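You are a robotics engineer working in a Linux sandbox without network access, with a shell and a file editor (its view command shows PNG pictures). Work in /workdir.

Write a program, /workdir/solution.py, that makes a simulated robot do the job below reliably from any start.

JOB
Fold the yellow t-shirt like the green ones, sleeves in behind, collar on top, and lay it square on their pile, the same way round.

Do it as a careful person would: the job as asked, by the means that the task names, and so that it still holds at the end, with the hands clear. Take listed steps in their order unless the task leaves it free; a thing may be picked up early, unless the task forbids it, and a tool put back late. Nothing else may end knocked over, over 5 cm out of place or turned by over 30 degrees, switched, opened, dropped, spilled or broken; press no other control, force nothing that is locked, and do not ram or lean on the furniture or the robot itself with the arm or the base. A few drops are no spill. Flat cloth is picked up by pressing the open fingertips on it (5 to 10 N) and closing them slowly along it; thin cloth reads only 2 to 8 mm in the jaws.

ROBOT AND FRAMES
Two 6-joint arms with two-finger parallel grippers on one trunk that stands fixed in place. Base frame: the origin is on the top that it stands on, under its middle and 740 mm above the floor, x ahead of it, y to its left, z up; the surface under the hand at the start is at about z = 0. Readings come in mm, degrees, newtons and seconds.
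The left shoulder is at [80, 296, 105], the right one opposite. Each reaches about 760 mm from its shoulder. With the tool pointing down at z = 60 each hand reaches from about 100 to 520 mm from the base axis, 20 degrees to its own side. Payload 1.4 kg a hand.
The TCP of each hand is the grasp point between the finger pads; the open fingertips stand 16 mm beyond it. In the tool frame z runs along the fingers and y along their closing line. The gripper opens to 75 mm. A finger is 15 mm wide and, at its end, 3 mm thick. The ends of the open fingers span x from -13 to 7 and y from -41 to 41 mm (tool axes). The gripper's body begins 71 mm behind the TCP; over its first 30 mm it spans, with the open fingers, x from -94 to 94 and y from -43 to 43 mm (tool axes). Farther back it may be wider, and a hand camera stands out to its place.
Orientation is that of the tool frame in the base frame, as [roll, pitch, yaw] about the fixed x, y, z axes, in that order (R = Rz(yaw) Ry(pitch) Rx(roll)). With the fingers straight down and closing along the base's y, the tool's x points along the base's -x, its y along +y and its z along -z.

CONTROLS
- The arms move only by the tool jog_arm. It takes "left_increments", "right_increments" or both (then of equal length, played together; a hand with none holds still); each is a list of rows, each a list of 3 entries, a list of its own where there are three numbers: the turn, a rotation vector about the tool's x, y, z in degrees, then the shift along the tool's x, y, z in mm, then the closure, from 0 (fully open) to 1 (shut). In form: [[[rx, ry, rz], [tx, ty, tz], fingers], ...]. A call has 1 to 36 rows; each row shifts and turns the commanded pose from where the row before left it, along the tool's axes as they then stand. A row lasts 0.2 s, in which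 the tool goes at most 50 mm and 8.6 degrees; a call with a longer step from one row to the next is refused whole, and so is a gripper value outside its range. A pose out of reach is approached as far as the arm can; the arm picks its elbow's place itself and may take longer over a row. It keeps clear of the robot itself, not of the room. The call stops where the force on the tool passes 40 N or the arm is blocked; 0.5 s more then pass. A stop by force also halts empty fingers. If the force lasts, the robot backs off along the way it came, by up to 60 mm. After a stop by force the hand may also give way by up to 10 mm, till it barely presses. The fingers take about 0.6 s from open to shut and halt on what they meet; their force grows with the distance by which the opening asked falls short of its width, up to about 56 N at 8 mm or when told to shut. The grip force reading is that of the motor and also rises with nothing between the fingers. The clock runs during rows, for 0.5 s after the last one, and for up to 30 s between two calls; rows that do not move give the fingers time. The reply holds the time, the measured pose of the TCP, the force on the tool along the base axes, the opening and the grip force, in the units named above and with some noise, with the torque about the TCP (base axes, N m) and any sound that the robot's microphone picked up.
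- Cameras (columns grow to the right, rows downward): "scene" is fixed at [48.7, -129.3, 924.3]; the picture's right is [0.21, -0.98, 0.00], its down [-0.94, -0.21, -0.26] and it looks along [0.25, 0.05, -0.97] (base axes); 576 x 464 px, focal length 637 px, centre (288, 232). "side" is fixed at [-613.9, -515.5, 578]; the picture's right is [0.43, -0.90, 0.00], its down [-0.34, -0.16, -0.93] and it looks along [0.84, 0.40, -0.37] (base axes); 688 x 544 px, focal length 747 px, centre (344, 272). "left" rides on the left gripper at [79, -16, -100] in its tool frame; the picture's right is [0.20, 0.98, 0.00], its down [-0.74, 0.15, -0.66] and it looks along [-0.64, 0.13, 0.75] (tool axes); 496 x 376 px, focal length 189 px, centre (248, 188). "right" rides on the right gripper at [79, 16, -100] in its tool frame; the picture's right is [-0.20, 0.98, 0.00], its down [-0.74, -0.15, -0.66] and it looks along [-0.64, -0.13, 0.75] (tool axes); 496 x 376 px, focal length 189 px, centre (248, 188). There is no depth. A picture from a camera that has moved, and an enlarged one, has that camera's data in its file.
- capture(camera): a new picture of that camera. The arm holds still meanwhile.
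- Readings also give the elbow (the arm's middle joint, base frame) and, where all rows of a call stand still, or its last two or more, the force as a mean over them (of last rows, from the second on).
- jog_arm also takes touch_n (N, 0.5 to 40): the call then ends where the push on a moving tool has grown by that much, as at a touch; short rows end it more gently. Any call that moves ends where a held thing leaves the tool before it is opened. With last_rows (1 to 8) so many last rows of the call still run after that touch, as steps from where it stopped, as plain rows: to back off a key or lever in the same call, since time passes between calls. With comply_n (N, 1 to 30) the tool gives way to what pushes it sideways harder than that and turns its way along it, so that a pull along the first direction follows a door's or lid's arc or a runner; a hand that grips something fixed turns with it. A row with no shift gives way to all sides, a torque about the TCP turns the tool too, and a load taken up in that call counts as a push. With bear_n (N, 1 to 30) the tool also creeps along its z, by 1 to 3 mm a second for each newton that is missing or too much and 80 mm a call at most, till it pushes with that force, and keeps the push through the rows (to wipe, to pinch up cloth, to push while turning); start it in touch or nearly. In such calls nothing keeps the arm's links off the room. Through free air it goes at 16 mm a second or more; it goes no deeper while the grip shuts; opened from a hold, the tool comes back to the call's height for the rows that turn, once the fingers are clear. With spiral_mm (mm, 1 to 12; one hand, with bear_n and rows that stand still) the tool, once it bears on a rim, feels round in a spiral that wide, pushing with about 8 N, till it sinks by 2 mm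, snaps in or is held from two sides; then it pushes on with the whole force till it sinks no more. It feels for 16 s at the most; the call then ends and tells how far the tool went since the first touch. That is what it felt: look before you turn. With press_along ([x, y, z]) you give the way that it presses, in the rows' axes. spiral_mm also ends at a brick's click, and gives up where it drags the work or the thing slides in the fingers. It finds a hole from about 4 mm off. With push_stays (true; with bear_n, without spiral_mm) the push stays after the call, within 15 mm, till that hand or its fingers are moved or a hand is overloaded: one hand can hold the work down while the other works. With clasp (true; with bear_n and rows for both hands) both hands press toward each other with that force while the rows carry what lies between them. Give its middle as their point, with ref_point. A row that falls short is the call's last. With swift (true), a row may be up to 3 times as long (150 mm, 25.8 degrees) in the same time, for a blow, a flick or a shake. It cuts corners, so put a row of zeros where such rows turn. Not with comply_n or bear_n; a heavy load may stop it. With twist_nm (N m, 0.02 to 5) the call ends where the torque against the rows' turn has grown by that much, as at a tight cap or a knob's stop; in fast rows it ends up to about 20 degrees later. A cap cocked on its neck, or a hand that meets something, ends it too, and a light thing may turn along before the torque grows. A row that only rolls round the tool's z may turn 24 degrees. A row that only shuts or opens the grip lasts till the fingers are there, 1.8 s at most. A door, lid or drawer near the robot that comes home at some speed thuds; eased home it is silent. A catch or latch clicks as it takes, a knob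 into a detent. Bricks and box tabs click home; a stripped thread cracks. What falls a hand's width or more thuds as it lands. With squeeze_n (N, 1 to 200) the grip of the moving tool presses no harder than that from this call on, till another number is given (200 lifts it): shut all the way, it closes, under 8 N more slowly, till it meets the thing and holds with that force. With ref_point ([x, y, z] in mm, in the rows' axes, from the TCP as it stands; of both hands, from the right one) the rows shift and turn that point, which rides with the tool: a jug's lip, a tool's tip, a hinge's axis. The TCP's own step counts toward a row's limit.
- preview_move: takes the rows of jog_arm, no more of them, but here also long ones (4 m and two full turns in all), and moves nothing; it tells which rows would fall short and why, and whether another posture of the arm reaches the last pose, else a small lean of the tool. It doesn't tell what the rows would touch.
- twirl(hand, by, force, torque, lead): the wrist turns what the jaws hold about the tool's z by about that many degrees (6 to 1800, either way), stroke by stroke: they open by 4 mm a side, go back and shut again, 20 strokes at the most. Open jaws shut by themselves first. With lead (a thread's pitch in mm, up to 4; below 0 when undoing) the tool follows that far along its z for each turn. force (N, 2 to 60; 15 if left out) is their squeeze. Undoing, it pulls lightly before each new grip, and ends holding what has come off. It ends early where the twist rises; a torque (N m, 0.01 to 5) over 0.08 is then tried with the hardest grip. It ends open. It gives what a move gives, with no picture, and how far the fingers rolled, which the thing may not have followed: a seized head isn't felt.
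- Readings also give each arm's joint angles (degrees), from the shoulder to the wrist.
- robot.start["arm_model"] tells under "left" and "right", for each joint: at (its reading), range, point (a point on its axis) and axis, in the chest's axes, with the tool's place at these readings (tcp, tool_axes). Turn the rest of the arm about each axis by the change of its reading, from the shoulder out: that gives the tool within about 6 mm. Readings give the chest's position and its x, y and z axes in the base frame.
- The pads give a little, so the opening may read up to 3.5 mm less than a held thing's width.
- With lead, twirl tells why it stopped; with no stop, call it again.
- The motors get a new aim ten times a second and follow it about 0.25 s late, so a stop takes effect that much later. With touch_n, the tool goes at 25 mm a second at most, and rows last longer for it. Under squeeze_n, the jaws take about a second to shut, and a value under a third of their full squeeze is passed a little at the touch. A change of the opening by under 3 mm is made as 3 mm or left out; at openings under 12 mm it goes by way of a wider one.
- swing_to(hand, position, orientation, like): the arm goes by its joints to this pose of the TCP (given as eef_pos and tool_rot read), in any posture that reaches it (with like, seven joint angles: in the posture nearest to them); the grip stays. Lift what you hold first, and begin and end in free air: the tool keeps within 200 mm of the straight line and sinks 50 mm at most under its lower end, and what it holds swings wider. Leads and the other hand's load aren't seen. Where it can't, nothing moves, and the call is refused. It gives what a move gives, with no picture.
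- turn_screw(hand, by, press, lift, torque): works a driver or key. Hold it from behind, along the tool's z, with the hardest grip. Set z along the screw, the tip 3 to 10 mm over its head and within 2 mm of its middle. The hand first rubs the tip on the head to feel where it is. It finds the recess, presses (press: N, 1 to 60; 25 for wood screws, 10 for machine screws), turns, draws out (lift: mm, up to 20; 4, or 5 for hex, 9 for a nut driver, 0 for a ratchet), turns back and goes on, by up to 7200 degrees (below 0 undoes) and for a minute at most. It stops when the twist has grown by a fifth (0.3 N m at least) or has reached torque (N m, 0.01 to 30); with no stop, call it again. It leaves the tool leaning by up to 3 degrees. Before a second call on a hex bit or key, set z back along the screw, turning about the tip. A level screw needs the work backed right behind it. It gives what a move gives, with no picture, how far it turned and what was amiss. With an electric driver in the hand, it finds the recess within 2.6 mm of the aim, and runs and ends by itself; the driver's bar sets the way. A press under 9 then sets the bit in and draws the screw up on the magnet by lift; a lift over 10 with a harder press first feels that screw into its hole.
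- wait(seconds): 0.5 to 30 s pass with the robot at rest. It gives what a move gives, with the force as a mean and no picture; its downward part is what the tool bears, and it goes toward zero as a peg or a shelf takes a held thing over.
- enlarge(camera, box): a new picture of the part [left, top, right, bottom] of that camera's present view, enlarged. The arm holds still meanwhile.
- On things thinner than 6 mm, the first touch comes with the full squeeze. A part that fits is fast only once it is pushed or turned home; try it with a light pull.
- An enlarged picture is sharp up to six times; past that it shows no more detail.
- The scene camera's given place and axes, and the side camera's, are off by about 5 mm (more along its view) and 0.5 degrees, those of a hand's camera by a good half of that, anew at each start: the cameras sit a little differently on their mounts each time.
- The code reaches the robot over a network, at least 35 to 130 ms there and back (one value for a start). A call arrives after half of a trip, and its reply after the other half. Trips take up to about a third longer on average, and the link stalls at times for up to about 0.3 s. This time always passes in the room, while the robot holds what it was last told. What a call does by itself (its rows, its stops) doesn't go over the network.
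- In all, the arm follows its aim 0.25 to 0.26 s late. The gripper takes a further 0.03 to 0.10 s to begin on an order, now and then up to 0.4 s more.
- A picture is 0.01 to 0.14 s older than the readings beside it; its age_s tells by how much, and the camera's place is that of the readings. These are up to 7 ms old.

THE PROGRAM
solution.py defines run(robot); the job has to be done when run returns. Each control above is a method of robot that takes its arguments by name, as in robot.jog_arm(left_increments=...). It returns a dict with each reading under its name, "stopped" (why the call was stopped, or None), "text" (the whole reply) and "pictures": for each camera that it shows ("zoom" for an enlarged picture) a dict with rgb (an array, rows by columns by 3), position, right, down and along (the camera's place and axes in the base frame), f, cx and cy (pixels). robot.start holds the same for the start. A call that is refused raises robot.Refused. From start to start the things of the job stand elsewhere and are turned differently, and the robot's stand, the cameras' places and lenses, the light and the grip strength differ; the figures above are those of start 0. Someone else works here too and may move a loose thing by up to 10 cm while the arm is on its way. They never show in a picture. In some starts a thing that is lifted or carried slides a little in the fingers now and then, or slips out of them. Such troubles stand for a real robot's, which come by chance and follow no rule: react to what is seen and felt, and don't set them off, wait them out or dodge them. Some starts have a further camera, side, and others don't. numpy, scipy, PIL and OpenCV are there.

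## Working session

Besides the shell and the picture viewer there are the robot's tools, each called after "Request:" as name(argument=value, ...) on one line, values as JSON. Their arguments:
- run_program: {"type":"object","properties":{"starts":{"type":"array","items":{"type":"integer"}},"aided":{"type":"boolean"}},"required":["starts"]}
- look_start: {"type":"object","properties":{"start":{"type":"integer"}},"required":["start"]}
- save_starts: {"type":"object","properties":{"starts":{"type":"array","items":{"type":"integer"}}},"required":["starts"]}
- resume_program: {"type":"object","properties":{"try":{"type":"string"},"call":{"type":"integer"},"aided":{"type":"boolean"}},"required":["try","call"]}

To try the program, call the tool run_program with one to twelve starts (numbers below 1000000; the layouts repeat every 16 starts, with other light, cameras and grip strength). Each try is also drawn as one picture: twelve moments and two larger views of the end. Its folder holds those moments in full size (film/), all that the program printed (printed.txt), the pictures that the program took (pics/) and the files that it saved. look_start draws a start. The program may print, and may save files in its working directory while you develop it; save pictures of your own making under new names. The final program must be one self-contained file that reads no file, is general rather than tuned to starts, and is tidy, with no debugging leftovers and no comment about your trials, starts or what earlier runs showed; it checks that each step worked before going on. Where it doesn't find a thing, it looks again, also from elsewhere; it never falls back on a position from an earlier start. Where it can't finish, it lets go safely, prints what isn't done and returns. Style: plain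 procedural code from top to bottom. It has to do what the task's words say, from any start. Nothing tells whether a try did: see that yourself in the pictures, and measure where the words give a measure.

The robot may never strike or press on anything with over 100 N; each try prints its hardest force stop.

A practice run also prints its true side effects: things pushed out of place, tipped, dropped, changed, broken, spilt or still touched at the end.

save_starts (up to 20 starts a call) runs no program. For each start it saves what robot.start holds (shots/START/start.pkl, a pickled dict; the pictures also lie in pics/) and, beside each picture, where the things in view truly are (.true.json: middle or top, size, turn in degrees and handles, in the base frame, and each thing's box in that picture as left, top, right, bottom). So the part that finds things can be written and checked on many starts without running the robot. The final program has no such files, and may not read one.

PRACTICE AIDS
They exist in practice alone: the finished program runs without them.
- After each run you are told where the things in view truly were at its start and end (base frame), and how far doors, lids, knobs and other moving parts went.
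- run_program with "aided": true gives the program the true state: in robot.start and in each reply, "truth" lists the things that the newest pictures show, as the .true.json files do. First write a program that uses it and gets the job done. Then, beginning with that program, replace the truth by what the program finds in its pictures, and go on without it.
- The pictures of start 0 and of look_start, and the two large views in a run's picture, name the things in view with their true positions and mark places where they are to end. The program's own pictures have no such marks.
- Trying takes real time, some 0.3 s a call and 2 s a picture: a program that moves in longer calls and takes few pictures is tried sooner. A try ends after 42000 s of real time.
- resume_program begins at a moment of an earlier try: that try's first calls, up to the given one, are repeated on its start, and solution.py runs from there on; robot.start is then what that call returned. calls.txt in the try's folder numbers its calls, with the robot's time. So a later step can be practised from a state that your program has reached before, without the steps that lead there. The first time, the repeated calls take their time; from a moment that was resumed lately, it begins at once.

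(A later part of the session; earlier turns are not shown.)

```bash
cd /workdir && cat parts/30_sight.py parts/40_pile.py
```

```text
# ---------------------------------------------------------------- seeing
# Pictures are redrawn as seen from straight above, on one grid over the table.

CELL = 2.0
GRID = np.stack(np.meshgrid(np.arange(-160.0, 800.0, CELL), np.arange(-760.0, 620.0, CELL), indexing="ij"), -1)


def cells_of(places):
    """The rows and the columns of the grid at which places (n, 2) lie."""
    return tuple(np.clip(np.rint(np.nan_to_num((places - GRID[0, 0]) / CELL)), 0, np.array(GRID.shape[:2]) - 1).astype(int).T)


def project(picture, points):
    """Pixel (column, row) and depth of points (..., 3)."""
    d = np.asarray(points, float) - picture["position"]
    depth = d @ np.asarray(picture["along"], float)
    scale = picture["f"] / np.maximum(depth, 1.0)
    return np.stack([picture["cx"] + scale * (d @ np.asarray(picture["right"], float)),
                     picture["cy"] + scale * (d @ np.asarray(picture["down"], float))], -1), depth


def sample(picture, xy, z):
    """The picture's colours at places (rows, columns, 2) of a level plane, and which of them it shows."""
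    pixels, depth = project(picture, np.concatenate([xy, np.full(xy.shape[:2] + (1,), float(z))], -1))
    rgb = np.asarray(picture["rgb"], np.float32)
    shown = (depth > 20.0) & (pixels > 1.0).all(-1) & (pixels < np.array(rgb.shape[1::-1]) - 1.0).all(-1)
    pixels = np.clip(pixels - 0.5, -5.0, 5000.0).astype(np.float32)
    return cv2.remap(cv2.GaussianBlur(rgb, (0, 0), 0.8), pixels[..., 0], pixels[..., 1], cv2.INTER_LINEAR), shown


def tints(colours):
    """How yellow and how green colours are, whatever their brightness."""
    r, g, b = np.moveaxis(np.log(colours + 4.0), -1, 0)
    return (g - b) - 0.6 * (r - g), g - r


def largest_patch(mask, least=1.0):
    """The largest patch of a mask, with those that have at least this share of its size."""
    labels, count = ndimage.label(ndimage.binary_opening(mask, iterations=1))
    if not count:
        return np.zeros_like(mask)
    sizes = np.bincount(labels.ravel())[1:]
    return ndimage.binary_fill_holes(np.isin(labels, 1 + np.flatnonzero(sizes >= least * sizes.max())))


def yellow_mask(colours, shown, least):
    """Where the yellow cloth is, told from the bare table round it."""
    yellow, green = tints(colours)
    lit = shown & (colours.max(-1) > 0.3 * np.percentile(colours.max(-1)[shown], 80))
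    warm = lit & (green < -0.03)
    if warm.sum() < 200:
        return np.zeros_like(shown)
    table, cloth = np.percentile(yellow[warm], [20.0, 99.0])
    if cloth - table < 0.2:
        return np.zeros_like(shown)
    for _ in range(3):
        mask = largest_patch(shown & (green < 0.0) & (colours.max(-1) > 25.0) & (yellow > 0.5 * (table + cloth)), least)
        rim = ndimage.binary_dilation(mask, iterations=12) & ~ndimage.binary_dilation(mask, iterations=3) & warm
        if mask.sum() < 50 or rim.sum() < 50:
            break
        table, cloth = np.median(yellow[rim]), np.median(yellow[mask])
    return mask


def outline_of(mask):
    contour = max(cv2.findContours(mask.astype(np.uint8), cv2.RETR_EXTERNAL, cv2.CHAIN_APPROX_NONE)[0], key=len)[:, 0]
    return GRID[contour[:, 1], contour[:, 0]]


def on_table(xy):
    normal, wall = room["wall"]
    return (xy @ normal[:2] < wall - 3.0) & (xy @ normal[:2] > -240.0)


def with_hidden_corners(mask, shown):
    """The mask with the corners that the picture's border cuts off: their two edges are carried on until they meet."""
    outline, whole = outline_of(mask), mask.astype(np.uint8)
    cut = ndimage.binary_dilation(~shown, iterations=3)[cells_of(outline)]
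    for first in np.flatnonzero(cut & ~np.roll(cut, 1)):
        count = np.argmin(np.roll(cut, -first))
        a, p, q, b = np.roll(outline, -first, axis=0)[np.array([-40, 0, count, count + 40]) % len(outline)]
        lengths = np.linalg.lstsq(np.stack([unit(p - a), unit(b - q)], 1), q - p, rcond=None)[0]
        if count > 5 and (0.0 < lengths).all() and (lengths < 170.0).all():
            cv2.fillConvexPoly(whole, np.transpose(cells_of(np.array([p, p + lengths[0] * unit(p - a), q]))[::-1]).astype(np.int32), 1)
    return ndimage.binary_fill_holes(whole)


def shirt_in(picture, z=4.0, least=1.0):
    """The places that the yellow shirt and its print cover, its outline, and where the bare table shows; or None."""
    colours, in_view = sample(picture, GRID, z)
    shown = in_view & on_table(GRID)
    mask = yellow_mask(colours, shown, least) if shown.any() else shown
    if mask.sum() * CELL ** 2 < 4000.0:
        return None
    sealed = ndimage.binary_fill_holes(mask | ndimage.binary_closing(mask, iterations=6))
    printed = ndimage.binary_opening(sealed & (colours[..., 2] > colours[..., 0] + 3.0) & (colours[..., 2] > colours[..., 1]))
    mask = with_hidden_corners(ndimage.binary_fill_holes(mask | printed), in_view)
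    warmth, light = np.log((colours[..., 0] + 4.0) / (colours[..., 2] + 4.0)), colours.max(-1)
    bare = shown & ~mask & (warmth > np.median(warmth[shown & ~mask]) - 0.16) & (light > 0.42 * np.median(light[shown]))
    return {"mask": mask, "points": GRID[mask], "outline": outline_of(mask), "area": mask.sum() * CELL ** 2, "print": GRID[printed],
            "bare": bare, "colours": colours, "picture": picture}


def edges_along(points, origin, axis, stations):
    """The cloth's right and left edges (offsets to the left of an axis) at stations along that axis."""
    along, across = (points - origin) @ axis, (points - origin) @ left_of(axis)
    slices = [across[np.abs(along - v) <= 2.5] for v in stations]
    return np.array([(s.min(), s.max()) if len(s) else (np.nan, np.nan) for s in slices])


def stitched(shirt, middle, inward, offsets, edge):
    """Whether a line of stitches runs just inside an edge; edge is how far inward it lies at offsets from its middle."""
    along, steps = np.arange(offsets[0], offsets[-1]), np.arange(-45.0, 70.0)
    colours, _ = sample(shirt["picture"], middle - along[:, None, None] * left_of(inward) + steps[:, None] * inward, 6.0)
    line = ndimage.gaussian_filter(np.log(colours[..., :2].sum(-1) + 8.0), (4.0, 1.2), order=(0, 2))
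    near = np.abs(steps - np.interp(along, offsets, edge)[:, None] - 16.0) < 8.0
    return np.percentile((line * near).max(1), 15.0) > 0.012


def reach_past(shirt, places, out):
    """How far the cloth reaches past places, along out; nan where something hides its edge."""
    past = np.array([edges_along(shirt["points"], place, -left_of(out), [0.0])[0, 1] for place in places])
    return np.where(shirt["bare"][cells_of(places + np.outer(past + 9.0, out))], past, np.nan)


def body_frame(shirt, axis):
    """The middle of the hem, the direction to the collar, the width and the length of a shirt that lies flat."""
    points = shirt["points"]
    hem = points.mean(0)
    for _ in range(3):
        hem = hem + axis * np.percentile((points - hem) @ axis, 1.0)
        stations = np.arange(35.0, 230.0, 8.0)
        edges = edges_along(points, hem, axis, stations)
        seen = np.isfinite(edges[:, 0])
        slope, offset = np.polyfit(stations[seen], edges[seen].mean(1), 1)
        hem, axis = hem + offset * left_of(axis), unit(axis + slope * left_of(axis))
    ends = edges_along(points, hem, -left_of(axis), np.arange(-60.0, 61.0, 10.0))
    start = np.nanmedian(ends[:, 0])
    return {"hem": hem + start * axis, "axis": axis, "width": np.nanmedian(edges[:, 1] - edges[:, 0]) + CELL,
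            "length": np.nanpercentile(ends[:, 1], 75) - start + CELL}


def wrinkles_in(shirt, box):
    """How deeply wrinkles shade the top of a folded shirt, apart from its collar and its print."""
    colours, local = shirt["colours"], (GRID - box["middle"]) @ frame_of(box["axis"]).T
    unprinted = ~ndimage.binary_dilation(colours[..., 2] > 0.8 * colours[..., 0], iterations=4)
    plain = unprinted & (np.abs(local) < 0.5 * box["size"] - 16.0).all(-1)
    light = np.log(colours[..., 0] + 4.0)
    broad, fine = (ndimage.gaussian_filter(light * plain, s) / (ndimage.gaussian_filter(1.0 * plain, s) + 1e-6) for s in (9.0, 1.8))
    shade = np.maximum(broad - fine, 0.0)[plain & (np.linalg.norm(local - [0.5 * box["size"][0], 0.0], axis=-1) > 62.0)]
    return np.sqrt((shade ** 2).sum() / max(len(shade), 1))


def box_of(shirt, axis):
    """The rectangle that a folded shirt fills, with how fully it does, how far anything sticks out, and its wrinkles."""
    origin = shirt["points"].mean(0)
    best = None
    for turn in np.arange(-24.0, 25.0, 1.0):
        way = toward(heading(axis) + turn)
        frame = np.array([way, left_of(way)])
        local = (shirt["points"] - origin) @ frame.T
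        low, high = np.percentile(local, [1.5, 98.5], axis=0)
        size = (high - low) / 0.97
        if best is None or size.prod() < best["size"].prod():
            best = {"middle": origin + 0.5 * (low + high) @ frame, "axis": way, "size": size, "fill": shirt["area"] / size.prod(),
                    "out": (np.abs(local - 0.5 * (low + high)) - 0.5 * size).max()}
    return {**best, "wrinkles": wrinkles_in(shirt, best)}


def edge_under(picture, tips, inward, gap):
    """How far inside the cloth's edge the point between the fingertips stands, along inward; None if no edge shows.

    Fingers that stand a wide gap apart throw their shadow on the edge, which is then sought farther beside them."""
    steps = np.arange(-62.0, 62.5, 1.0)
    near = left_of(inward) * np.sign(left_of(inward) @ (np.asarray(picture["position"], float)[:2] - tips[:2]))
    beside = np.arange(14.0, 32.0, 2.0) if gap > 51.0 else np.arange(6.0, 15.0, 2.0)
    colours, _ = sample(picture, tips[:2] + steps[None, :, None] * inward + beside[:, None, None] * near, tips[2] + 2.0)
    yellow = np.median(tints(colours)[0], axis=0)
    yellow = np.clip(yellow, *np.percentile(yellow, [20.0, 80.0]))
    rise = np.convolve(yellow, np.repeat([1.0, -1.0], 12) / 12.0, "valid")
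    return -(steps[np.argmax(rise)] + 11.5) if rise.max() > 0.1 else None


def plate_seen(picture, hand):
    """Where the inner end of an arm's base plate seems to be, and where it is; None if it is out of view."""
    x, y = np.meshgrid(np.arange(-25.0, 145.5, 0.5), np.arange(145.0, 265.5, 0.5), indexing="ij")
    plate = (np.abs(x - foot(hand)[0]) < 35.0) & (y > 200.0)
    colours, shown = sample(picture, np.stack([x, SIDE[hand] * y], -1)[50:-50, 50:-50], 2.0)
    if shown.mean() < 0.3:
        return None
    dark, bright = np.percentile(colours.sum(-1)[shown], [3.0, 80.0])
    vote = shown * np.clip(4.0 * (0.5 * (dark + bright) - colours.sum(-1)) / (bright - dark + 1.0), -1.0, 1.0)
    fit = cv2.matchTemplate(2.0 * plate.astype(np.float32) - 1.0, vote.astype(np.float32), cv2.TM_CCORR) / np.abs(vote).sum()
    if fit.max() < 0.8:
        return None
    shift = 25.0 - 0.5 * np.array(np.unravel_index(np.argmax(fit), fit.shape))
    place = np.array([foot(hand)[0], 200.0 * SIDE[hand], 2.0])
    return place + [shift[0], SIDE[hand] * shift[1], 0.0], place


def remounted(picture, error):
    """The picture with its camera shifted (mm) and turned (degrees) by error."""
    turn = Rot.from_rotvec(error[3:], degrees=True)
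    axes = {k: turn.apply(np.array(picture[k], float)) for k in ("right", "down", "along")}
    return {**picture, **axes, "position": np.asarray(picture["position"], float) + error[:3]}


def scene_error(picture):
    """How the scene camera sits on its mount, judged by the robot's own base plates."""
    marks = [mark for mark in (plate_seen(picture, hand) for hand in SIDE) if mark]

    def misfit(error):
        pixels = [project(remounted(picture, error), true)[0] - project(picture, seen)[0] for seen, true in marks]
        return np.concatenate(pixels + [error / [5.0, 5.0, 8.0, 0.5, 0.5, 0.5]])

    return optimize.least_squares(misfit, np.zeros(6)).x


# ---------------------------------------------------------------- the pile
# A folded shirt is known by its middle and the direction to its collar.

PILE_TOP = 40.0
FOLDED = np.array([228.0, 186.0])
PILE_CORNER = np.array([112.0, 88.0])
HALF_TOP = np.array([[-110.0, 0.0], [-109.0, 76.0], [-99.0, 86.0], [88.0, 89.0], [98.0, 63.0], [110.0, 50.0], [100.0, 24.0], [98.0, 0.0]])


def frame_of(axis):
    return np.array([axis, left_of(axis)])


def rays_to_plane(picture, pixels, z):
    """Where pixels (n, 2) lie on a level plane."""
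    slopes = (pixels - [picture["cx"], picture["cy"]]) / picture["f"]
    rays = slopes @ np.array([picture["right"], picture["down"]], float) + picture["along"]
    position = np.asarray(picture["position"], float)
    return position[:2] + rays[:, :2] * ((z - position[2]) / np.minimum(rays[:, 2:], -1e-3))


def green_mask(colours, shown):
    """Where the green cloth is, and where there is light enough to tell."""
    light = colours.sum(-1)
    r, g, b = np.moveaxis(np.log(colours + 4.0), -1, 0)
    lit = shown & (light > 0.3 * np.percentile(light[shown], 70))
    return (g - r > max(np.percentile((g - r)[lit], 20.0) + 0.14, 0.04)) & (g - b > 0.04), lit


def green_top(picture):
    """The upper face of the pile: places that it covers, places of its print, and pixels of its free edge."""
    colours, shown = sample(picture, GRID, PILE_TOP)
    if (shown & on_table(GRID)).sum() < 5000:
        return None
    greenish, lit = green_mask(colours, shown & on_table(GRID))
    green, light = largest_patch(lit & greenish), colours.sum(-1)
    if green.sum() * CELL ** 2 < 5000.0:
        return None
    blue = lit & (colours[..., 2] > 1.16 * colours[..., 1]) & ndimage.binary_dilation(green, iterations=8)
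    top = largest_patch(green & (light > 0.72 * np.median(light[green])) | ndimage.binary_dilation(blue, iterations=2))
    hidden = ~shown | ndimage.binary_opening(~lit & ~greenish, iterations=3)
    free = top & ~ndimage.binary_erosion(top) & ~ndimage.binary_dilation(hidden, iterations=4)
    if blue.sum() < 30 or free.sum() < 60:
        return None
    return GRID[top], GRID[blue], project(picture, np.column_stack([GRID[free], np.full(free.sum(), PILE_TOP)]))[0][::2]


def pile_corner(picture, tips, axis):
    """Where the right corner of the pile's crease lies, as the fingertips will find it; None if it doesn't show."""
    steps = np.arange(-140.0, 140.0, CELL)
    colours, shown = sample(picture, tips[:2] + steps[:, None, None] * axis + steps[None, :, None] * left_of(axis), PILE_TOP - 4.0)
    greenish, lit = green_mask(colours, shown)
    green = largest_patch(greenish & lit)
    columns = np.flatnonzero(green.any(0))
    if len(columns) < 25:
        return None
    return tips[:2] + np.median(steps[np.argmax(green[:, columns[10:40]], axis=0)]) * axis + steps[columns[0]] * left_of(axis)


def off_outline(points, middle, axis):
    """How far points lie from the outline of a folded shirt."""
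    local = np.stack([(points - middle) @ axis, np.abs((points - middle) @ left_of(axis))], 1)
    return segment_distance(local[:, None], HALF_TOP[:-1], HALF_TOP[1:]).min(1)


def drooped(picture, tips, droop):
    """A hand's picture, with the hand turned about its fingertips (degrees about x and y) and raised (mm) by droop."""
    turn, lever = np.array([droop[0], droop[1], 0.0]), np.asarray(picture["position"], float) - tips
    return remounted(picture, np.concatenate([Rot.from_rotvec(turn, degrees=True).apply(lever) - lever + droop[2] * UP, turn]))


def pile_in(picture, tips, known=None):
    """The pile in a hand's picture, as the fingertips will find it, with the hand's droop; None if it doesn't show.

    known is where its middle has been found from close by."""
    top = green_top(picture)
    if top is None:
        return None
    covered, printed, edge = top

    def misfit(x):
        off = off_outline(rays_to_plane(drooped(picture, tips, x[3:]), edge, PILE_TOP), x[:2], toward(x[2]))
        return np.concatenate([off / 4.0, x[3:] / [3.0, 3.0, 10.0], np.tile((x[:2] - known) / 4.0, 20) if known is not None else []])

    middle = covered.mean(0)
    to_collar = middle - printed.mean(0)
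    fits = [optimize.least_squares(misfit, [*middle, heading(to_collar) + turn, 0.0, 0.0, 0.0], loss="soft_l1", f_scale=0.7, max_nfev=25)
            for turn in (-40.0, 0.0, 40.0)]
    x = min(fits, key=lambda fit: fit.cost).x
    fit = np.percentile(misfit(x)[:len(edge)], 80)
    sure = np.linalg.norm(to_collar - 43.0 * toward(x[2])) < 15.0 and fit < 1.5 and np.abs(x[3:5]).max() < 10.0
    log("PILE", last.get("time"), x.round(1), (4.0 * fit).round(1), sure)  # DEV
    return {"middle": x[:2] if sure else middle, "axis": toward(x[2]), "droop": x[3:], "sure": sure}
```

```bash
cd /workdir && cat parts/50_spread.py
```

```text
# ---------------------------------------------------------------- spreading the shirt out
# The shirt is laid face down between the robot and the wall, with its hem toward the wall.

OUT = room["wall"][0][:2]
ALONG = -left_of(OUT)
MIDDLE, HEM, HEM_SPAN = 213.0, 430.0, 282.0
CHEST = np.array([260.0, 0.0])
PATIENCE = 1200.0


def spot(along, out):
    return along * ALONG + out * OUT


def scene_picture(robot):
    reply = robot.capture(camera="scene")
    told(reply)  # DEV
    return remounted(reply["pictures"]["scene"], room["scene error"])


def look(robot):
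    """The yellow shirt as it lies; if the scene camera misses it, the right hand's camera looks round."""
    shirt = shirt_in(scene_picture(robot))
    if shirt is None:
        let_go(robot)
        shirt = shirt_in(scene_picture(robot))
    for along in (MIDDLE, MIDDLE + 250.0, MIDDLE - 200.0):
        if shirt is None:
            shirt = shirt_in(look_from(robot, view_of(spot(along, 200.0))))
    if shirt is None:
        raise Unfinished("the yellow t-shirt can't be seen")
    return shirt


def face_up(shirt):
    return len(shirt["print"]) * CELL ** 2 > 300.0


def end_of(shirt, way):
    """The shirt's farthest end in a direction."""
    return shirt["points"][np.argmax(shirt["points"] @ way)]


def far_end(shirt, hold):
    """Of the ends that lie far from where the shirt was drawn to, the one most to the left."""
    distances = np.linalg.norm(shirt["outline"] - hold, axis=1)
    ends = shirt["outline"][(distances == ndimage.maximum_filter1d(distances, 21, mode="wrap")) & (distances > 0.78 * distances.max())]
    return ends[np.argmax(ends @ left_of(shirt["points"].mean(0) - hold))]


def by_hands(a, b):
    """Two places, each with the hand that is to take it."""
    return dict(zip(SIDE, sorted((a, b), key=lambda place: -place[1])))


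def open_hem(shirt):
    """The hem's corners (hand -> corner) and the way from them to the collar, if the hem lies open; else None."""
    found, offsets = [], np.arange(-110.0, 111.0, 10.0)
    for turn in np.arange(-180.0, 180.0, 15.0):
        a, b = (end_of(shirt, toward(heading(OUT) + turn + k)) for k in (39.0, -39.0))
        if not 255.0 < np.linalg.norm(b - a) < 345.0:
            continue
        middle, axis = 0.5 * (a + b), -left_of(unit(b - a))
        edge = edges_along(shirt["points"], middle, -left_of(axis), offsets)[:, 0]
        askew = np.abs(edges_along(shirt["points"], middle, axis, [50.0, 90.0, 130.0]) - [-153.0, 153.0])
        square = abs(turn) < 50.0 and (askew < 45.0).all() and shirt["area"] > 85000.0
        if not (np.abs(edge) < 35.0).all() or face_up(shirt) and (np.abs(frame_of(axis) @ (shirt["print"].mean(0) - middle) - CHEST) > 75.0).any():
            continue
        sewn = np.abs(edge).mean() < 18.0 and stitched(shirt, middle, axis, offsets, edge)
        if square or sewn:
            cost = np.abs(edge).mean() + 0.1 * min(abs(turn), 90.0) + (0.5 * askew.mean() if square else 130.0 - 0.25 * np.linalg.norm(b - a))
            found.append((cost - 45.0 * sewn, by_hands(a, b), axis))
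    return min(found, key=lambda f: f[0])[1:] if found else None


def lies_flat(shirt):
    """The body's frame if the shirt lies spread out and face down where it can be folded, else None."""
    if shirt["area"] < 127000.0 or face_up(shirt):
        return None
    body = body_frame(shirt, -OUT)
    widths = np.diff(edges_along(shirt["points"], body["hem"], body["axis"], np.arange(40.0, 230.0, 20.0)))
    log("  flat", round(shirt["area"] / 1e3), round(body["width"]), round(body["length"]), np.abs(widths - body["width"]).max().round(), (body["hem"] @ np.array([ALONG, OUT]).T).round(), round(heading(-body["axis"])))  # DEV
    sleeves = np.nanmax(np.abs(edges_along(shirt["points"], body["hem"], body["axis"], np.arange(250.0, 360.0, 10.0))), axis=0)
    log("  sleeves", (sleeves - 0.5 * body["width"]).round())  # DEV
    in_place = abs(body["hem"] @ ALONG - MIDDLE) < 30.0 and abs(body["hem"] @ OUT - HEM) < 28.0 and -body["axis"] @ OUT > 0.985
    whole = 308.0 < body["width"] < 340.0 and 405.0 < body["length"] < 450.0 and (np.abs(widths - body["width"]) < 24.0).all()
    return body if in_place and whole and (sleeves > 0.5 * body["width"] + 15.0).all() else None


def take_ends(robot, shirt, ends):
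    """Pinches the shirt just inside ends of it (hand -> end). False if a hand gets no hold.

    A hand that has caught several layers takes only the upper one instead, farther in."""
    inward = {h: unit(shirt["points"][np.linalg.norm(shirt["points"] - end, axis=1) < 60.0].mean(0) - end) for h, end in ends.items()}
    grips = grips_for({h: (end + 22.0 * inward[h], heading(inward[h]), 90.0) for h, end in ends.items()})
    if take_hold(robot, grips, inward) is None:
        return False
    thick = {h: changed(g, g[:2] + 18.0 * inward[h]) for h, g in grips.items() if last[h + "_finger_gap"] > 3.3}
    if thick:
        log("  THICK", list(thick))  # DEV
        let_go(robot, gap=36.0, hands=list(thick), stay=True)
    return not thick or take_hold(robot, thick, inward, gap=28.0) is not None


def take_loose_end(robot, shirt):
    """Pinches the loose end that lies over a heap at its deepest notch: lightly, and deeper if the hand stays empty.

    One finger is set well past the end, so that it gathers the end instead of sliding over it."""
    sides = spatial.ConvexHull(shirt["outline"]).equations
    depths = -(shirt["outline"] @ sides[:, :2].T + sides[:, 2])
    notch = np.argmax(depths.min(1))
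    inward = -sides[np.argmin(depths[notch]), :2]
    line = -left_of(toward(facing("right", shirt["outline"][notch])))
    for depth, past, z in ((15.0, 13.0, 25.0), (15.0, 13.0, 19.0), (12.0, 18.0, 13.0), (12.0, 13.0, 6.0)):
        xy = shirt["outline"][notch] + depth * inward + np.copysign(past, line @ inward) * line
        grips = grips_for({"right": (xy, heading(line), 45.0)}, z)
        if grips and pinch(robot, grips, {"right": inward}, gap=62.0, clear=50.0, press=False) and holds("right"):
            if move(robot, {"right": [changed(aim["right"], z=90.0)]}) and holds("right"):
                return True
        let_go(robot, gap=40.0, hands=["right"], stay=True)
    return False


def draw_out(robot):
    """Hangs the shirt from the right hand and lays it down long, so that its far end lies before the left hand."""
    ways = [(aim["right"][:2], max(aim["right"][2], 120.0)), (spot(235.0, 174.0), 420.0), (spot(172.0, 253.0), 510.0),
            (spot(95.0, 360.0), 490.0), (spot(371.0, -21.0), 25.0)]
    return carry(robot, {"right": [held_at("right", xy, z) for xy, z in ways]}, 260.0)


def lay_by_diagonal(robot, shirt, way):
    """Draws a crumpled shirt out by one end after another, each time by the one that hung lowest, until it lies
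    at its full length. Then it is hung between these two ends and laid down. It is first taken at its end toward way."""
    ends = [end_of(shirt, toward(heading(way) + turn)) for turn in (0.0, -60.0, 60.0, -120.0, 180.0)]
    for draws_left in (2, 1, 0):
        if not holds("right"):
            if not any(take_ends(robot, shirt, {"right": end}) for end in ends) or not draw_out(robot):
                return
            shirt = look(robot)
        lengths = np.linalg.norm(shirt["outline"] - aim["right"][:2], axis=1)
        ends = [shirt["outline"][np.argmax(lengths)]]
        log("  drawn", last["time"], round(lengths.max()))  # DEV
        if lengths.max() > 424.0 or not draws_left:
            return lay_by_ends(robot, shirt, {"left": ends[0]})
        let_go(robot, hands=["right"], stay=True)


def span():
    return np.linalg.norm(measured("left")[:2] - measured("right")[:2])


def abreast(width, *places):
    """Routes that keep the hands side by side, a width apart, through places (way out from the robot, height)."""
    return leaned_apart({h: [held_at(h, spot(MIDDLE - 0.5 * s * width, out), z) for out, z in places] for h, s in SIDE.items()})


def swung_round(routes):
    """The routes with a way into them on which the hands swing round each other instead of closing in."""
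    now, then = (np.array([poses[hand][:3] for hand in SIDE]) for poses in (aim, {h: route[0] for h, route in routes.items()}))
    lines = [(ends[0] - ends[1])[:2] for ends in (now, then)]
    lead = {hand: [] for hand in SIDE}
    for s in (0.2, 0.45, 0.7):
        middle = (1.0 - s) * now.mean(0) + s * then.mean(0)
        half = 0.5 * np.linalg.norm(lines, axis=1) @ [1.0 - s, s] * toward(heading(lines[0]) + s * wrap(heading(lines[1]) - heading(lines[0])))
        for hand, side in SIDE.items():
            lead[hand].append(held_at(hand, middle[:2] + side * half, middle[2]))
    return {hand: poses + routes[hand] for hand, poses in leaned_apart(lead).items()}


def lay_by_ends(robot, shirt, ends):
    """Takes ends of the shirt (hand -> end), hangs it taut between the hands and lays it down toward the robot."""
    if not take_ends(robot, shirt, ends):
        return
    width = np.clip(span() - 20.0, 220.0, 410.0)
    if not carry(robot, swung_round(abreast(width, (275.0, 300.0), (400.0, 380.0), (420.0, 360.0))), 240.0, rest=2):
        return
    lag = width - span()
    while width < 400.0 and width - span() < lag + 16.0:
        width += 20.0
        if not carry(robot, abreast(width, (420.0, 360.0)), 120.0):
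            return
        log("  widen", round(width), round(span()))  # DEV
    width = min(width, span() + lag)
    routes = abreast(width, (395.0, 340.0))
    if carry(robot, {h: routes[h] + end for h, end in abreast(width - 20.0, (115.0, 22.0)).items()}, 260.0):
        let_go(robot)


def lay_by_hem(robot, corners, axis):
    """Hangs the shirt from its hem's corners (hand -> corner) and lays it down away from the robot."""
    inward = {h: unit(unit(corners[OTHER[h]] - corners[h]) + axis) for h in SIDE}
    held = take_hold(robot, grips_for({h: (corners[h] + 22.0 * inward[h], heading(axis), 90.0) for h in SIDE}), inward)
    if held is None:
        return
    if not carry(robot, swung_round(abreast(HEM_SPAN, (250.0, 400.0), (75.0, 480.0))), 260.0, rest=2):
        return
    routes = abreast(HEM_SPAN, (HEM - 420.0, 450.0), (HEM - 36.0, 48.0), (HEM - 16.0, 12.0))
    for hand, route in routes.items():
        hold = held[hand][0]
        for pose in route[1:]:
            pose[2] += hold[2] + max(droop_of(hand, pose) - droop_of(hand, hold), 0.0)
    if carry(robot, routes, 260.0):
        let_go(robot, {hand: 8.0 * OUT - 12.0 * side * ALONG for hand, side in SIDE.items()})


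def next_ends(shirt, lay):
    """The two ends by which a shirt that lies partly open is to be hung after a lay of some kind.

    The sleeves are sought, since the hem falls open below them."""
    left, right = (end_of(shirt, -side * ALONG - 0.4 * OUT) for side in SIDE.values())
    if lay == "hem":
        return {"left": left, "right": right}
    apex = end_of(shirt, OUT)
    near, far = sorted((left, right), key=lambda end: np.linalg.norm(end - apex))
    return by_hands(apex, near if lay != "diagonal" and np.linalg.norm(near - apex) > 245.0 else far)


def first_way(shirt, lay):
    """Toward where the end lies by which a shirt is first drawn out, after a lay of some kind.

    It comes to lie face down if the right hand ends up at its right side; each draw changes the side."""
    if lay == "hem":
        return (-ALONG if face_up(shirt) else ALONG) - 0.4 * OUT
    return {"none": -ALONG, "diagonal": OUT}.get(lay, ALONG)


def spread_out(robot):
    """Brings the shirt to lie flat and face down. Returns how it is seen and its body's frame."""
    lays = ["none"]
    while last["time"] < PATIENCE:
        shirt = look(robot)
        body = lies_flat(shirt)
        log("LOOK", last["time"], "area", round(shirt["area"] / 1e3), "print", len(shirt["print"]), lays)  # DEV
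        if body:
            return shirt, body
        if ONCE and last["time"] > 110: raise Unfinished("dev")  # DEV
        stuck = lays.count("hem") > 3 or lays[-1] == "hem" and face_up(shirt) and shirt["area"] > 100000.0
        hem = None if holds("right") or stuck or lays[-2:] == ["hem", "hem"] else open_hem(shirt)
        if hem:
            lays.append("hem")
            lay_by_hem(robot, *hem)
        elif len(lays) > 1 and not stuck and lays.count("ends") < (5 if shirt["area"] > 90000.0 else 2) and shirt["area"] > 60000.0:
            lay_by_ends(robot, shirt, next_ends(shirt, lays[-1]))
            lays.append("ends")
        elif shirt["area"] < 34000.0 and len(lays) < 3 and not face_up(shirt) and not holds("right") and take_loose_end(robot, shirt):
            lays.append("diagonal")
            if draw_out(robot):
                shirt = look(robot)
                lay_by_ends(robot, shirt, {"left": far_end(shirt, aim["right"][:2])})
        else:
            lay_by_diagonal(robot, shirt, first_way(shirt, lays[-1]))
            lays = ["none", "drawn", "diagonal"]
        let_go(robot)
    raise Unfinished("the t-shirt would not spread out flat")
```

```bash
cd /workdir && cat parts/60_fold.py parts/65_slide.py
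```

```text
# ---------------------------------------------------------------- folding
# The shirt lies face down. Its sides are folded in with their sleeves, and its shoulders are then laid on its hem.

SHORT = 20.0
SLEEVE = 260.0
FLIP_SPIN = {"left": 70.0, "right": -65.0}


def crease_at(stations):
    """How far from the middle line the sides are folded: the hem stays wider than the shoulders that are to lie on it."""
    return 85.5 - 0.018 * stations


def places_on(body, stations, offsets):
    """Places at stations along the body's middle line and offsets to the left of it."""
    return body["hem"] + np.stack(np.broadcast_arrays(stations, offsets), -1) @ frame_of(body["axis"])


def side_edge(shirt, body, side, stations):
    """How far from the body's middle line the cloth ends on one side (1 left of the axis, -1 right)."""
    return np.nan_to_num(side * edges_along(shirt["points"], body["hem"], body["axis"], stations)[:, int(side > 0)])


def hem_edge(shirt, body, offset):
    """The station at which the cloth begins, at an offset to the left of the body's middle line."""
    starts = edges_along(shirt["points"], body["hem"], -left_of(body["axis"]), np.array([-6.0, 0.0, 6.0]) - offset)[:, 0]
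    return np.median(np.nan_to_num(starts))


def near_hem(shirt, body, side, more=0.0):
    """The place on one side's edge that lies a finger's width from the hem, or more: its station and its offset."""
    offset = side_edge(shirt, body, side, [28.0])[0]
    station = np.clip(hem_edge(shirt, body, side * (offset - 20.0)) + 18.0, 5.0, 60.0) + more
    return station, side_edge(shirt, body, side, [station])[0]


def on_sleeve(shirt, body, side):
    """The place on one sleeve's edge by which it takes the shoulder along: its station and its offset."""
    stations = np.arange(275.0, 345.0, 5.0)
    offsets = side_edge(shirt, body, side, stations)
    near_mast = np.maximum(140.0 - np.linalg.norm(places_on(body, stations, side * (offsets - 10.0)), axis=1), 0.0)
    best = np.argmax(offsets + 0.6 * stations - 5.0 * near_mast)
    return stations[best], offsets[best]


def followed(body, side, before, after):
    """The body's frame, turned about the collar as far as a fold on one side has dragged the edge on the other."""
    stations, out = np.arange(20.0, 230.0, 10.0), -side * left_of(body["axis"])
    edge = places_on(body, stations, -side * side_edge(before, body, -side, stations))
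    shifts = reach_past(after, edge, out) / (1.0 - stations / 460.0)
    hem = body["hem"] + (np.nanmedian(shifts) if np.isfinite(shifts).sum() > 3 else 0.0) * out
    return {**body, "hem": hem, "axis": unit(places_on(body, 460.0, 0.0) - hem)}


def draw_to_crease(robot, before, body, side, places):
    """Draws a held flap on until its fold lies on the crease; each hand minds the part of it that is nearest.

    A shoulder that stays out is brought in by drawing the sleeve toward the hem."""
    stations, out = np.arange(20.0, 380.0, 10.0), side * left_of(body["axis"])
    for first in (True, False, False):
        shirt = shirt_in(scene_picture(robot), least=0.05)
        past = np.full(len(stations), np.nan)
        if shirt:
            past = reach_past(shirt, places_on(followed(body, side, before, shirt), stations, side * crease_at(stations)), out)
        more = {hand: np.array([SHORT * first, 0.0]) for hand in places}
        for hand, (station, _) in places.items():
            mine = past[np.isfinite(past) & (np.abs(stations - station - 20.0) < 85.0)]
            if len(mine) > 2:
                shoulder = mine[-3:].mean() - max(np.median(mine), 0.0) - 3.0 if station > SLEEVE else 0.0
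                more[hand] = np.clip([1.8 * np.median(mine), 2.5 * shoulder], [-8.0, 0.0], [36.0, 22.0])
        log("  past", last["time"], np.nan_to_num(past[::2], nan=99).round().astype(int).tolist(), np.round(list(more.values())).tolist())  # DEV
        if not first and np.max(list(more.values())) < 8.0:
            break
        routes = {h: [changed(aim[h], aim[h][:2] - more[h] @ [out, body["axis"]], aim[h][2] - 8.0 * first)] for h in places}
        if not carry(robot, routes, 80.0, rest=1):
            return False
    return True


def to_fold_in(shirt, body, side):
    """The places on one side's edge by which it has to be folded in: hand -> (station, offset)."""
    stations = np.arange(15.0, body["length"] - 30.0, 5.0)
    offsets = side_edge(shirt, body, side, stations)
    excess = offsets - crease_at(stations)
    log("STRIP", last["time"], side, offsets[::4].round().astype(int).tolist(), excess.max().round())  # DEV
    if np.percentile(excess, 30.0) > 40.0:
        droop = droop_of("left", places_on(body, 20.0, side * (offsets[0] - 20.0)))
        return {"left": near_hem(shirt, body, side, 0.9 * droop), "right": on_sleeve(shirt, body, side)}
    k = np.argmax(excess)
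    return {"left" if stations[k] < 200.0 else "right": (stations[k], offsets[k])} if excess[k] > 20.0 else {}


def fold_in(robot, shirt, body, side, places):
    """Folds one side's edge in over the back. places: hand -> (station, offset) on that edge.

    A sleeve that is held low is also drawn toward the hem, which brings its shoulder in; the second keeps above the first.
    An edge that is pinched askew is turned as its mirror image will lie."""
    out = side * left_of(body["axis"])
    wishes = {h: (places_on(body, station, side * (offset - 20.0)), heading(out), 24.0) for h, (station, offset) in places.items()}
    held = take_hold(robot, grips_for(wishes), {hand: -out for hand in places}, dict.fromkeys(places, 20.0))
    if held is None:
        return
    routes = {}
    for hand, (station, offset) in places.items():
        hold, depth = held[hand]
        beyond, sleeve = offset - crease_at(station), station > SLEEVE
        step = -max(2.0 * (beyond - depth) - SHORT * (1.8 if sleeve else 1.0), beyond + 4.0) * out
        if sleeve:
            height = 22.0 if side_edge(shirt, body, -side, [station])[0] > 130.0 else 44.0
            routes[hand] = arc(hand, hold, step - 0.3 * max(340.0 - station, 0.0) * body["axis"], height, 0.42, 30.0)
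        else:
            askew = wrap(heading(closing_line(hand, hold, out)) - heading(out))
            routes[hand] = arc(hand, hold, step, 18.0, 0.42, 30.0, np.clip(-2.0 * askew, hold[5] - 95.0, hold[5] + 95.0))
    if carry(robot, routes, 140.0) and draw_to_crease(robot, shirt, body, side, places):
        let_go(robot, {hand: -18.0 * out for hand in places}, gap=20.0)


def fold_sides(robot, shirt, body):
    """Folds both sides with their sleeves in behind. Returns the strip as it is seen and its frame, or None if it is not straight."""
    for folds_left in range(5, -1, -1):
        side, places = max(((side, to_fold_in(shirt, body, side)) for side in (-1.0, 1.0)), key=lambda wish: len(wish[1]))
        if not places or not folds_left:
            break
        fold_in(robot, shirt, body, side, places)
        before, shirt = shirt, look(robot)
        body = followed(body, side, before, shirt)
    stations = np.arange(200.0, 370.0, 10.0)
    width = np.median(side_edge(shirt, body, -1.0, stations) + side_edge(shirt, body, 1.0, stations))
    return (shirt, body) if not places and width > FOLDED[1] - 46.0 else None


def corner_ways(axis, degrees):
    """For each hand the way out of its corner of the collar's end, so far round from the axis toward that hand."""
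    aside = -np.sign(left_of(axis) @ ALONG) * left_of(axis)
    return {hand: toward(degrees) @ [axis, side * aside] for hand, side in SIDE.items()}


def take_shoulders(robot, corners, ways):
    """Pinches the strip's two shoulders (hand -> corner), each along its way out; the left hand makes room for the right."""
    held = {}
    for hand in SIDE:
        grips = grips_for({hand: (corners[hand] - 28.0 * ways[hand], heading(ways[hand]), 0.0)}, 2.0)
        grips = grips and {hand: within_reach(hand, tipped(hand, grips[hand], ways[hand], 6.0))[0]}
        hold = take_hold(robot, grips, {hand: -ways[hand]}, {hand: 28.0}, 44.0, 2.4)
        if hold is None:
            return None
        held[hand] = hold[hand][0]
        if hand == "left" and not carry(robot, {hand: [changed(held[hand], z=20.0, tilt=50.0, lean=-8.0)]}, 200.0):
            return None
    return held


def fold_over(robot, strip, body):
    """Lifts the strip by its shoulders, which draws the hem within easy reach, and lays them on the hem's corners.

    Returns for each hand the place on its side's edge that lies a finger's width from the hem; None if it has failed."""
    axis, across = body["axis"], left_of(body["axis"])
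    corners = {hand: end_of(strip, way) for hand, way in corner_ways(axis, 65.0).items()}
    held = take_shoulders(robot, {h: corners[h] + 10.0 * (axis + s * across) for h, s in SIDE.items()}, corner_ways(axis, 45.0))
    if held is None:
        return None

    longer = 0.4 * (held["left"] - held["right"])[:2] @ axis + 2.5

    def flipped(hand, step, z, share):
        """A hand's pose so far through the fold. The side that is held farther from the hem swings wider."""
        ahead, up = SIDE[hand] * longer * (toward(180.0 * share) - [1.0, 0.0])
        xy = held[hand][:2] + step + ahead * axis - 4.0 * SIDE[hand] * across
        return carried(hand, held[hand], xy, z + up, turn=share * FLIP_SPIN[hand])

    def routes_by(*steps):
        return leaned_apart({hand: [flipped(hand, *step) for step in steps] for hand in SIDE})

    if not carry(robot, routes_by((0.0, 40.0, 0.0), (10.0 * axis, 120.0, 0.25), (10.0 * axis, 200.0, 0.45)), 170.0):
        return None
    show("  lifted")  # DEV
    shirt = shirt_in(scene_picture(robot), least=0.05) or strip
    lower = {"hem": places_on(body, np.mean([hem_edge(shirt, body, offset) for offset in (-45.0, 0.0, 45.0)]), 0.0), "axis": axis}
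    stations = np.arange(15.0, 70.0, 10.0)
    middle = 0.5 * np.median(side_edge(shirt, lower, 1.0, stations) - side_edge(shirt, lower, -1.0, stations))
    step = places_on(lower, -3.0, middle + 9.0) - np.mean(list(corners.values()), axis=0)
    hems = {h: places_on(lower, *np.multiply(near_hem(shirt, lower, -s), [1.0, -s])) for h, s in SIDE.items()}
    log("HALF", last["time"], round(lower["hem"] @ OUT), round(middle), (frame_of(axis) @ step).round(), [((c - body["hem"]) @ frame_of(axis).T).round() for c in corners.values()], [((v[:2] - body["hem"]) @ frame_of(axis).T).round() for v in held.values()], [near_hem(shirt, lower, s) for s in (-1., 1.)])  # DEV
    laying = ((170.0, 200.0, 0.55), (85.0, 135.0, 0.8), (25.0, 70.0, 1.0), (0.0, 36.0, 1.0))
    if not set_down(robot, routes_by(*[(step + back * axis, z, share) for back, z, share in laying]), 170.0):
        return None
    show("  half")  # DEV
    let_go(robot, {hand: 26.0 * way for hand, way in corner_ways(-axis, 35.0).items()}, gap=20.0)
    return hems


def is_neat(box):
    """Whether a shirt that lies folded on the table is of about the right size, square and fairly smooth."""
    return (np.abs(box["size"] - FOLDED + [8.0, 11.0]) < [20.0, 21.0]).all() and box["fill"] > 0.88 and box["out"] < 20.0 and box["wrinkles"] < 0.052


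def fold_up(robot, shirt, body):
    """Folds the flat shirt. Returns how it is seen then, with its box and its hem's corners; None if it is not neat."""
    strip = fold_sides(robot, shirt, body)
    if strip is None:
        return None
    shirt, body = strip
    for _ in range(2):
        hems = fold_over(robot, shirt, body)
        shirt = look(robot)
        box = box_of(shirt, -body["axis"])
        boxed(box)  # DEV
        if box["size"][0] < body["length"] - 30.0:
            break
    return {**shirt, **box, "hems": hems} if hems and is_neat(box) else None


# ---------------------------------------------------------------- bringing the pile within reach
# A pile that stands too far off for the left hand is slid nearer with two fingertips, and put back afterwards.
# It runs straight when it is pushed square to an edge, or by a corner along its diagonal.

FAR, NEAR = 792.0, 752.0


def left_reach(middle, axis):
    """How far the left hand has to reach to lay a shirt on a pile that stands so."""
    return max(reach("left", middle + np.array(place) @ frame_of(axis)) for place in ((-105.0, 62.0), (75.0, 62.0)))


def push_for(middle, axis, step, lead):
    """How to slide a pile by a step, with the fingertips leading by about so many degrees: a cost and the first touch."""
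    way, frame = unit(step), frame_of(axis)
    beside, line = np.outer([27.0, -27.0], left_of(way)), frame @ way + 1e-6
    a, b = middle + beside + np.outer(((-0.5 * np.sign(line) * FOLDED - beside @ frame.T) / line).max(1), way)
    leads, rolls, flips = np.array([(k, roll, flip) for k in np.arange(-35.0, 26.0, 5.0) for roll in np.arange(-18.0, 19.0, 3.0) for flip in (0.0, 180.0)]).T
    turns = Rot.from_euler("ZXY", np.stack([np.full(len(leads), heading(a - b) - 90.0), rolls, -leads], 1), degrees=True)
    axes = (turns * Rot.from_rotvec(np.outer(flips, UP), degrees=True)).as_matrix() @ DOWN
    poses = [pose_of("right", np.array([*(0.5 * (a + b) + shift), 20.0]), axes, max(opening(np.linalg.norm(a - b)), 0.0))
             for shift in (-10.0 * way, -55.0 * way, step)]
    cost = np.abs(lead - leads) + 0.15 * np.minimum(leads + 15.0, 0.0) ** 2 + 0.25 * rolls ** 2 + 0.02 * np.abs(poses[0][:, 5])
    cost -= 20.0 * np.minimum(np.min([slack("right", some) for some in poses], axis=0), 0.0)
    return cost.min(), poses[0][np.argmin(cost)]


def steps_home(pile, home):
    """The two pushes, square to its edges, that bring the pile to its home, in their better order; and their cost."""
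    steps = [way * ((home - pile["middle"]) @ way) for way in frame_of(pile["axis"])]
    steps = [step for step in steps if np.linalg.norm(step) > 14.0]
    orders = [(sum(push_for(pile["middle"] + sum(order[:k]), pile["axis"], step, 15.0)[0] for k, step in enumerate(order)), order)
              for order in (steps, steps[::-1])]
    return min(orders, key=lambda order: order[0])


def step_nearer(pile):
    """The step that brings the pile within the left hand's reach: along its diagonal, or else across, which shears it more."""
    middle, axis, found = pile["middle"], pile["axis"], []
    for degrees, cost in ((36.0, 0.0), (90.0, 150.0)):
        way = toward(heading(axis) + degrees)
        step = way * next((k for k in np.arange(20.0, 250.0, 10.0) if left_reach(middle + k * way, axis) < NEAR), 250.0)
        cost += push_for(middle, axis, step, 5.0)[0] + 3.0 * steps_home({**pile, "middle": middle + step}, middle)[0]
        found.append((cost + 0.5 * np.linalg.norm(step), step))
    return min(found, key=lambda f: f[0])[1]


def slide_pile(robot, middle, axis, step, lead):
    """Slides the pile by a step and returns where that has put its middle.

    The fingertips feel for the table and then keep just above it, at the lowest shirt."""
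    touch = push_for(middle, axis, step, lead)[1]
    axes, way = axes_of("right", touch)[0], unit(step)
    front = max(22.0 * axes[:2, 2] @ way / axes[2, 2], 0.0)
    run_up, length = front + 32.0, np.linalg.norm(step) - front

    def at(along, z, lag=0.0):
        xy = touch[:2] + along * way
        return pose_of("right", np.array([*xy, z + droop_of("right", xy)]) + lag, axes, touch[6])

    if not move(robot, {"right": route_to("right", at(-run_up, 40.0), 130.0)}, speed=300.0):
        return middle
    lag = np.append(0.5 * (aim["right"] - measured("right"))[:2], 0.0)
    move(robot, {"right": [at(-run_up, -10.0, lag)]}, speed=50.0)
    show("  felt", ["right"])  # DEV
    height, lag[2] = min(measured("right")[2] - at(-run_up, 0.0)[2], 10.0) + 3.0, 2.0
    stations = np.linspace(15.0 - run_up, length, int((length + run_up) / 20.0) + 1)
    for along in [-run_up, *stations]:
        if not move(robot, {"right": [at(along, height, lag)]}, speed=120.0):
            break
        log("   ", round(along), (measured("right") - at(along, height))[:6].round().astype(int).tolist(), lag.round(), np.round(last["right_force"]))  # DEV
        off = (at(along, height) - measured("right"))[:3]
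        lag = np.clip(lag + 0.6 * off + min(off[2] + 2.0, 0.0) * UP, -22.0, 22.0)
    along = (measured("right") - touch)[:2] @ way
    log("  slid", round(along + front), "of", round(length + front), "front", round(front), "lead", round(-np.degrees(np.arctan(axes[:2, 2] @ way / axes[2, 2]))), measured("right")[:3].round())  # DEV
    move(robot, {"right": [at(along - 25.0, 30.0), at(along - 25.0, 130.0)]})
    return middle + max(along + front, 0.0) * way
```

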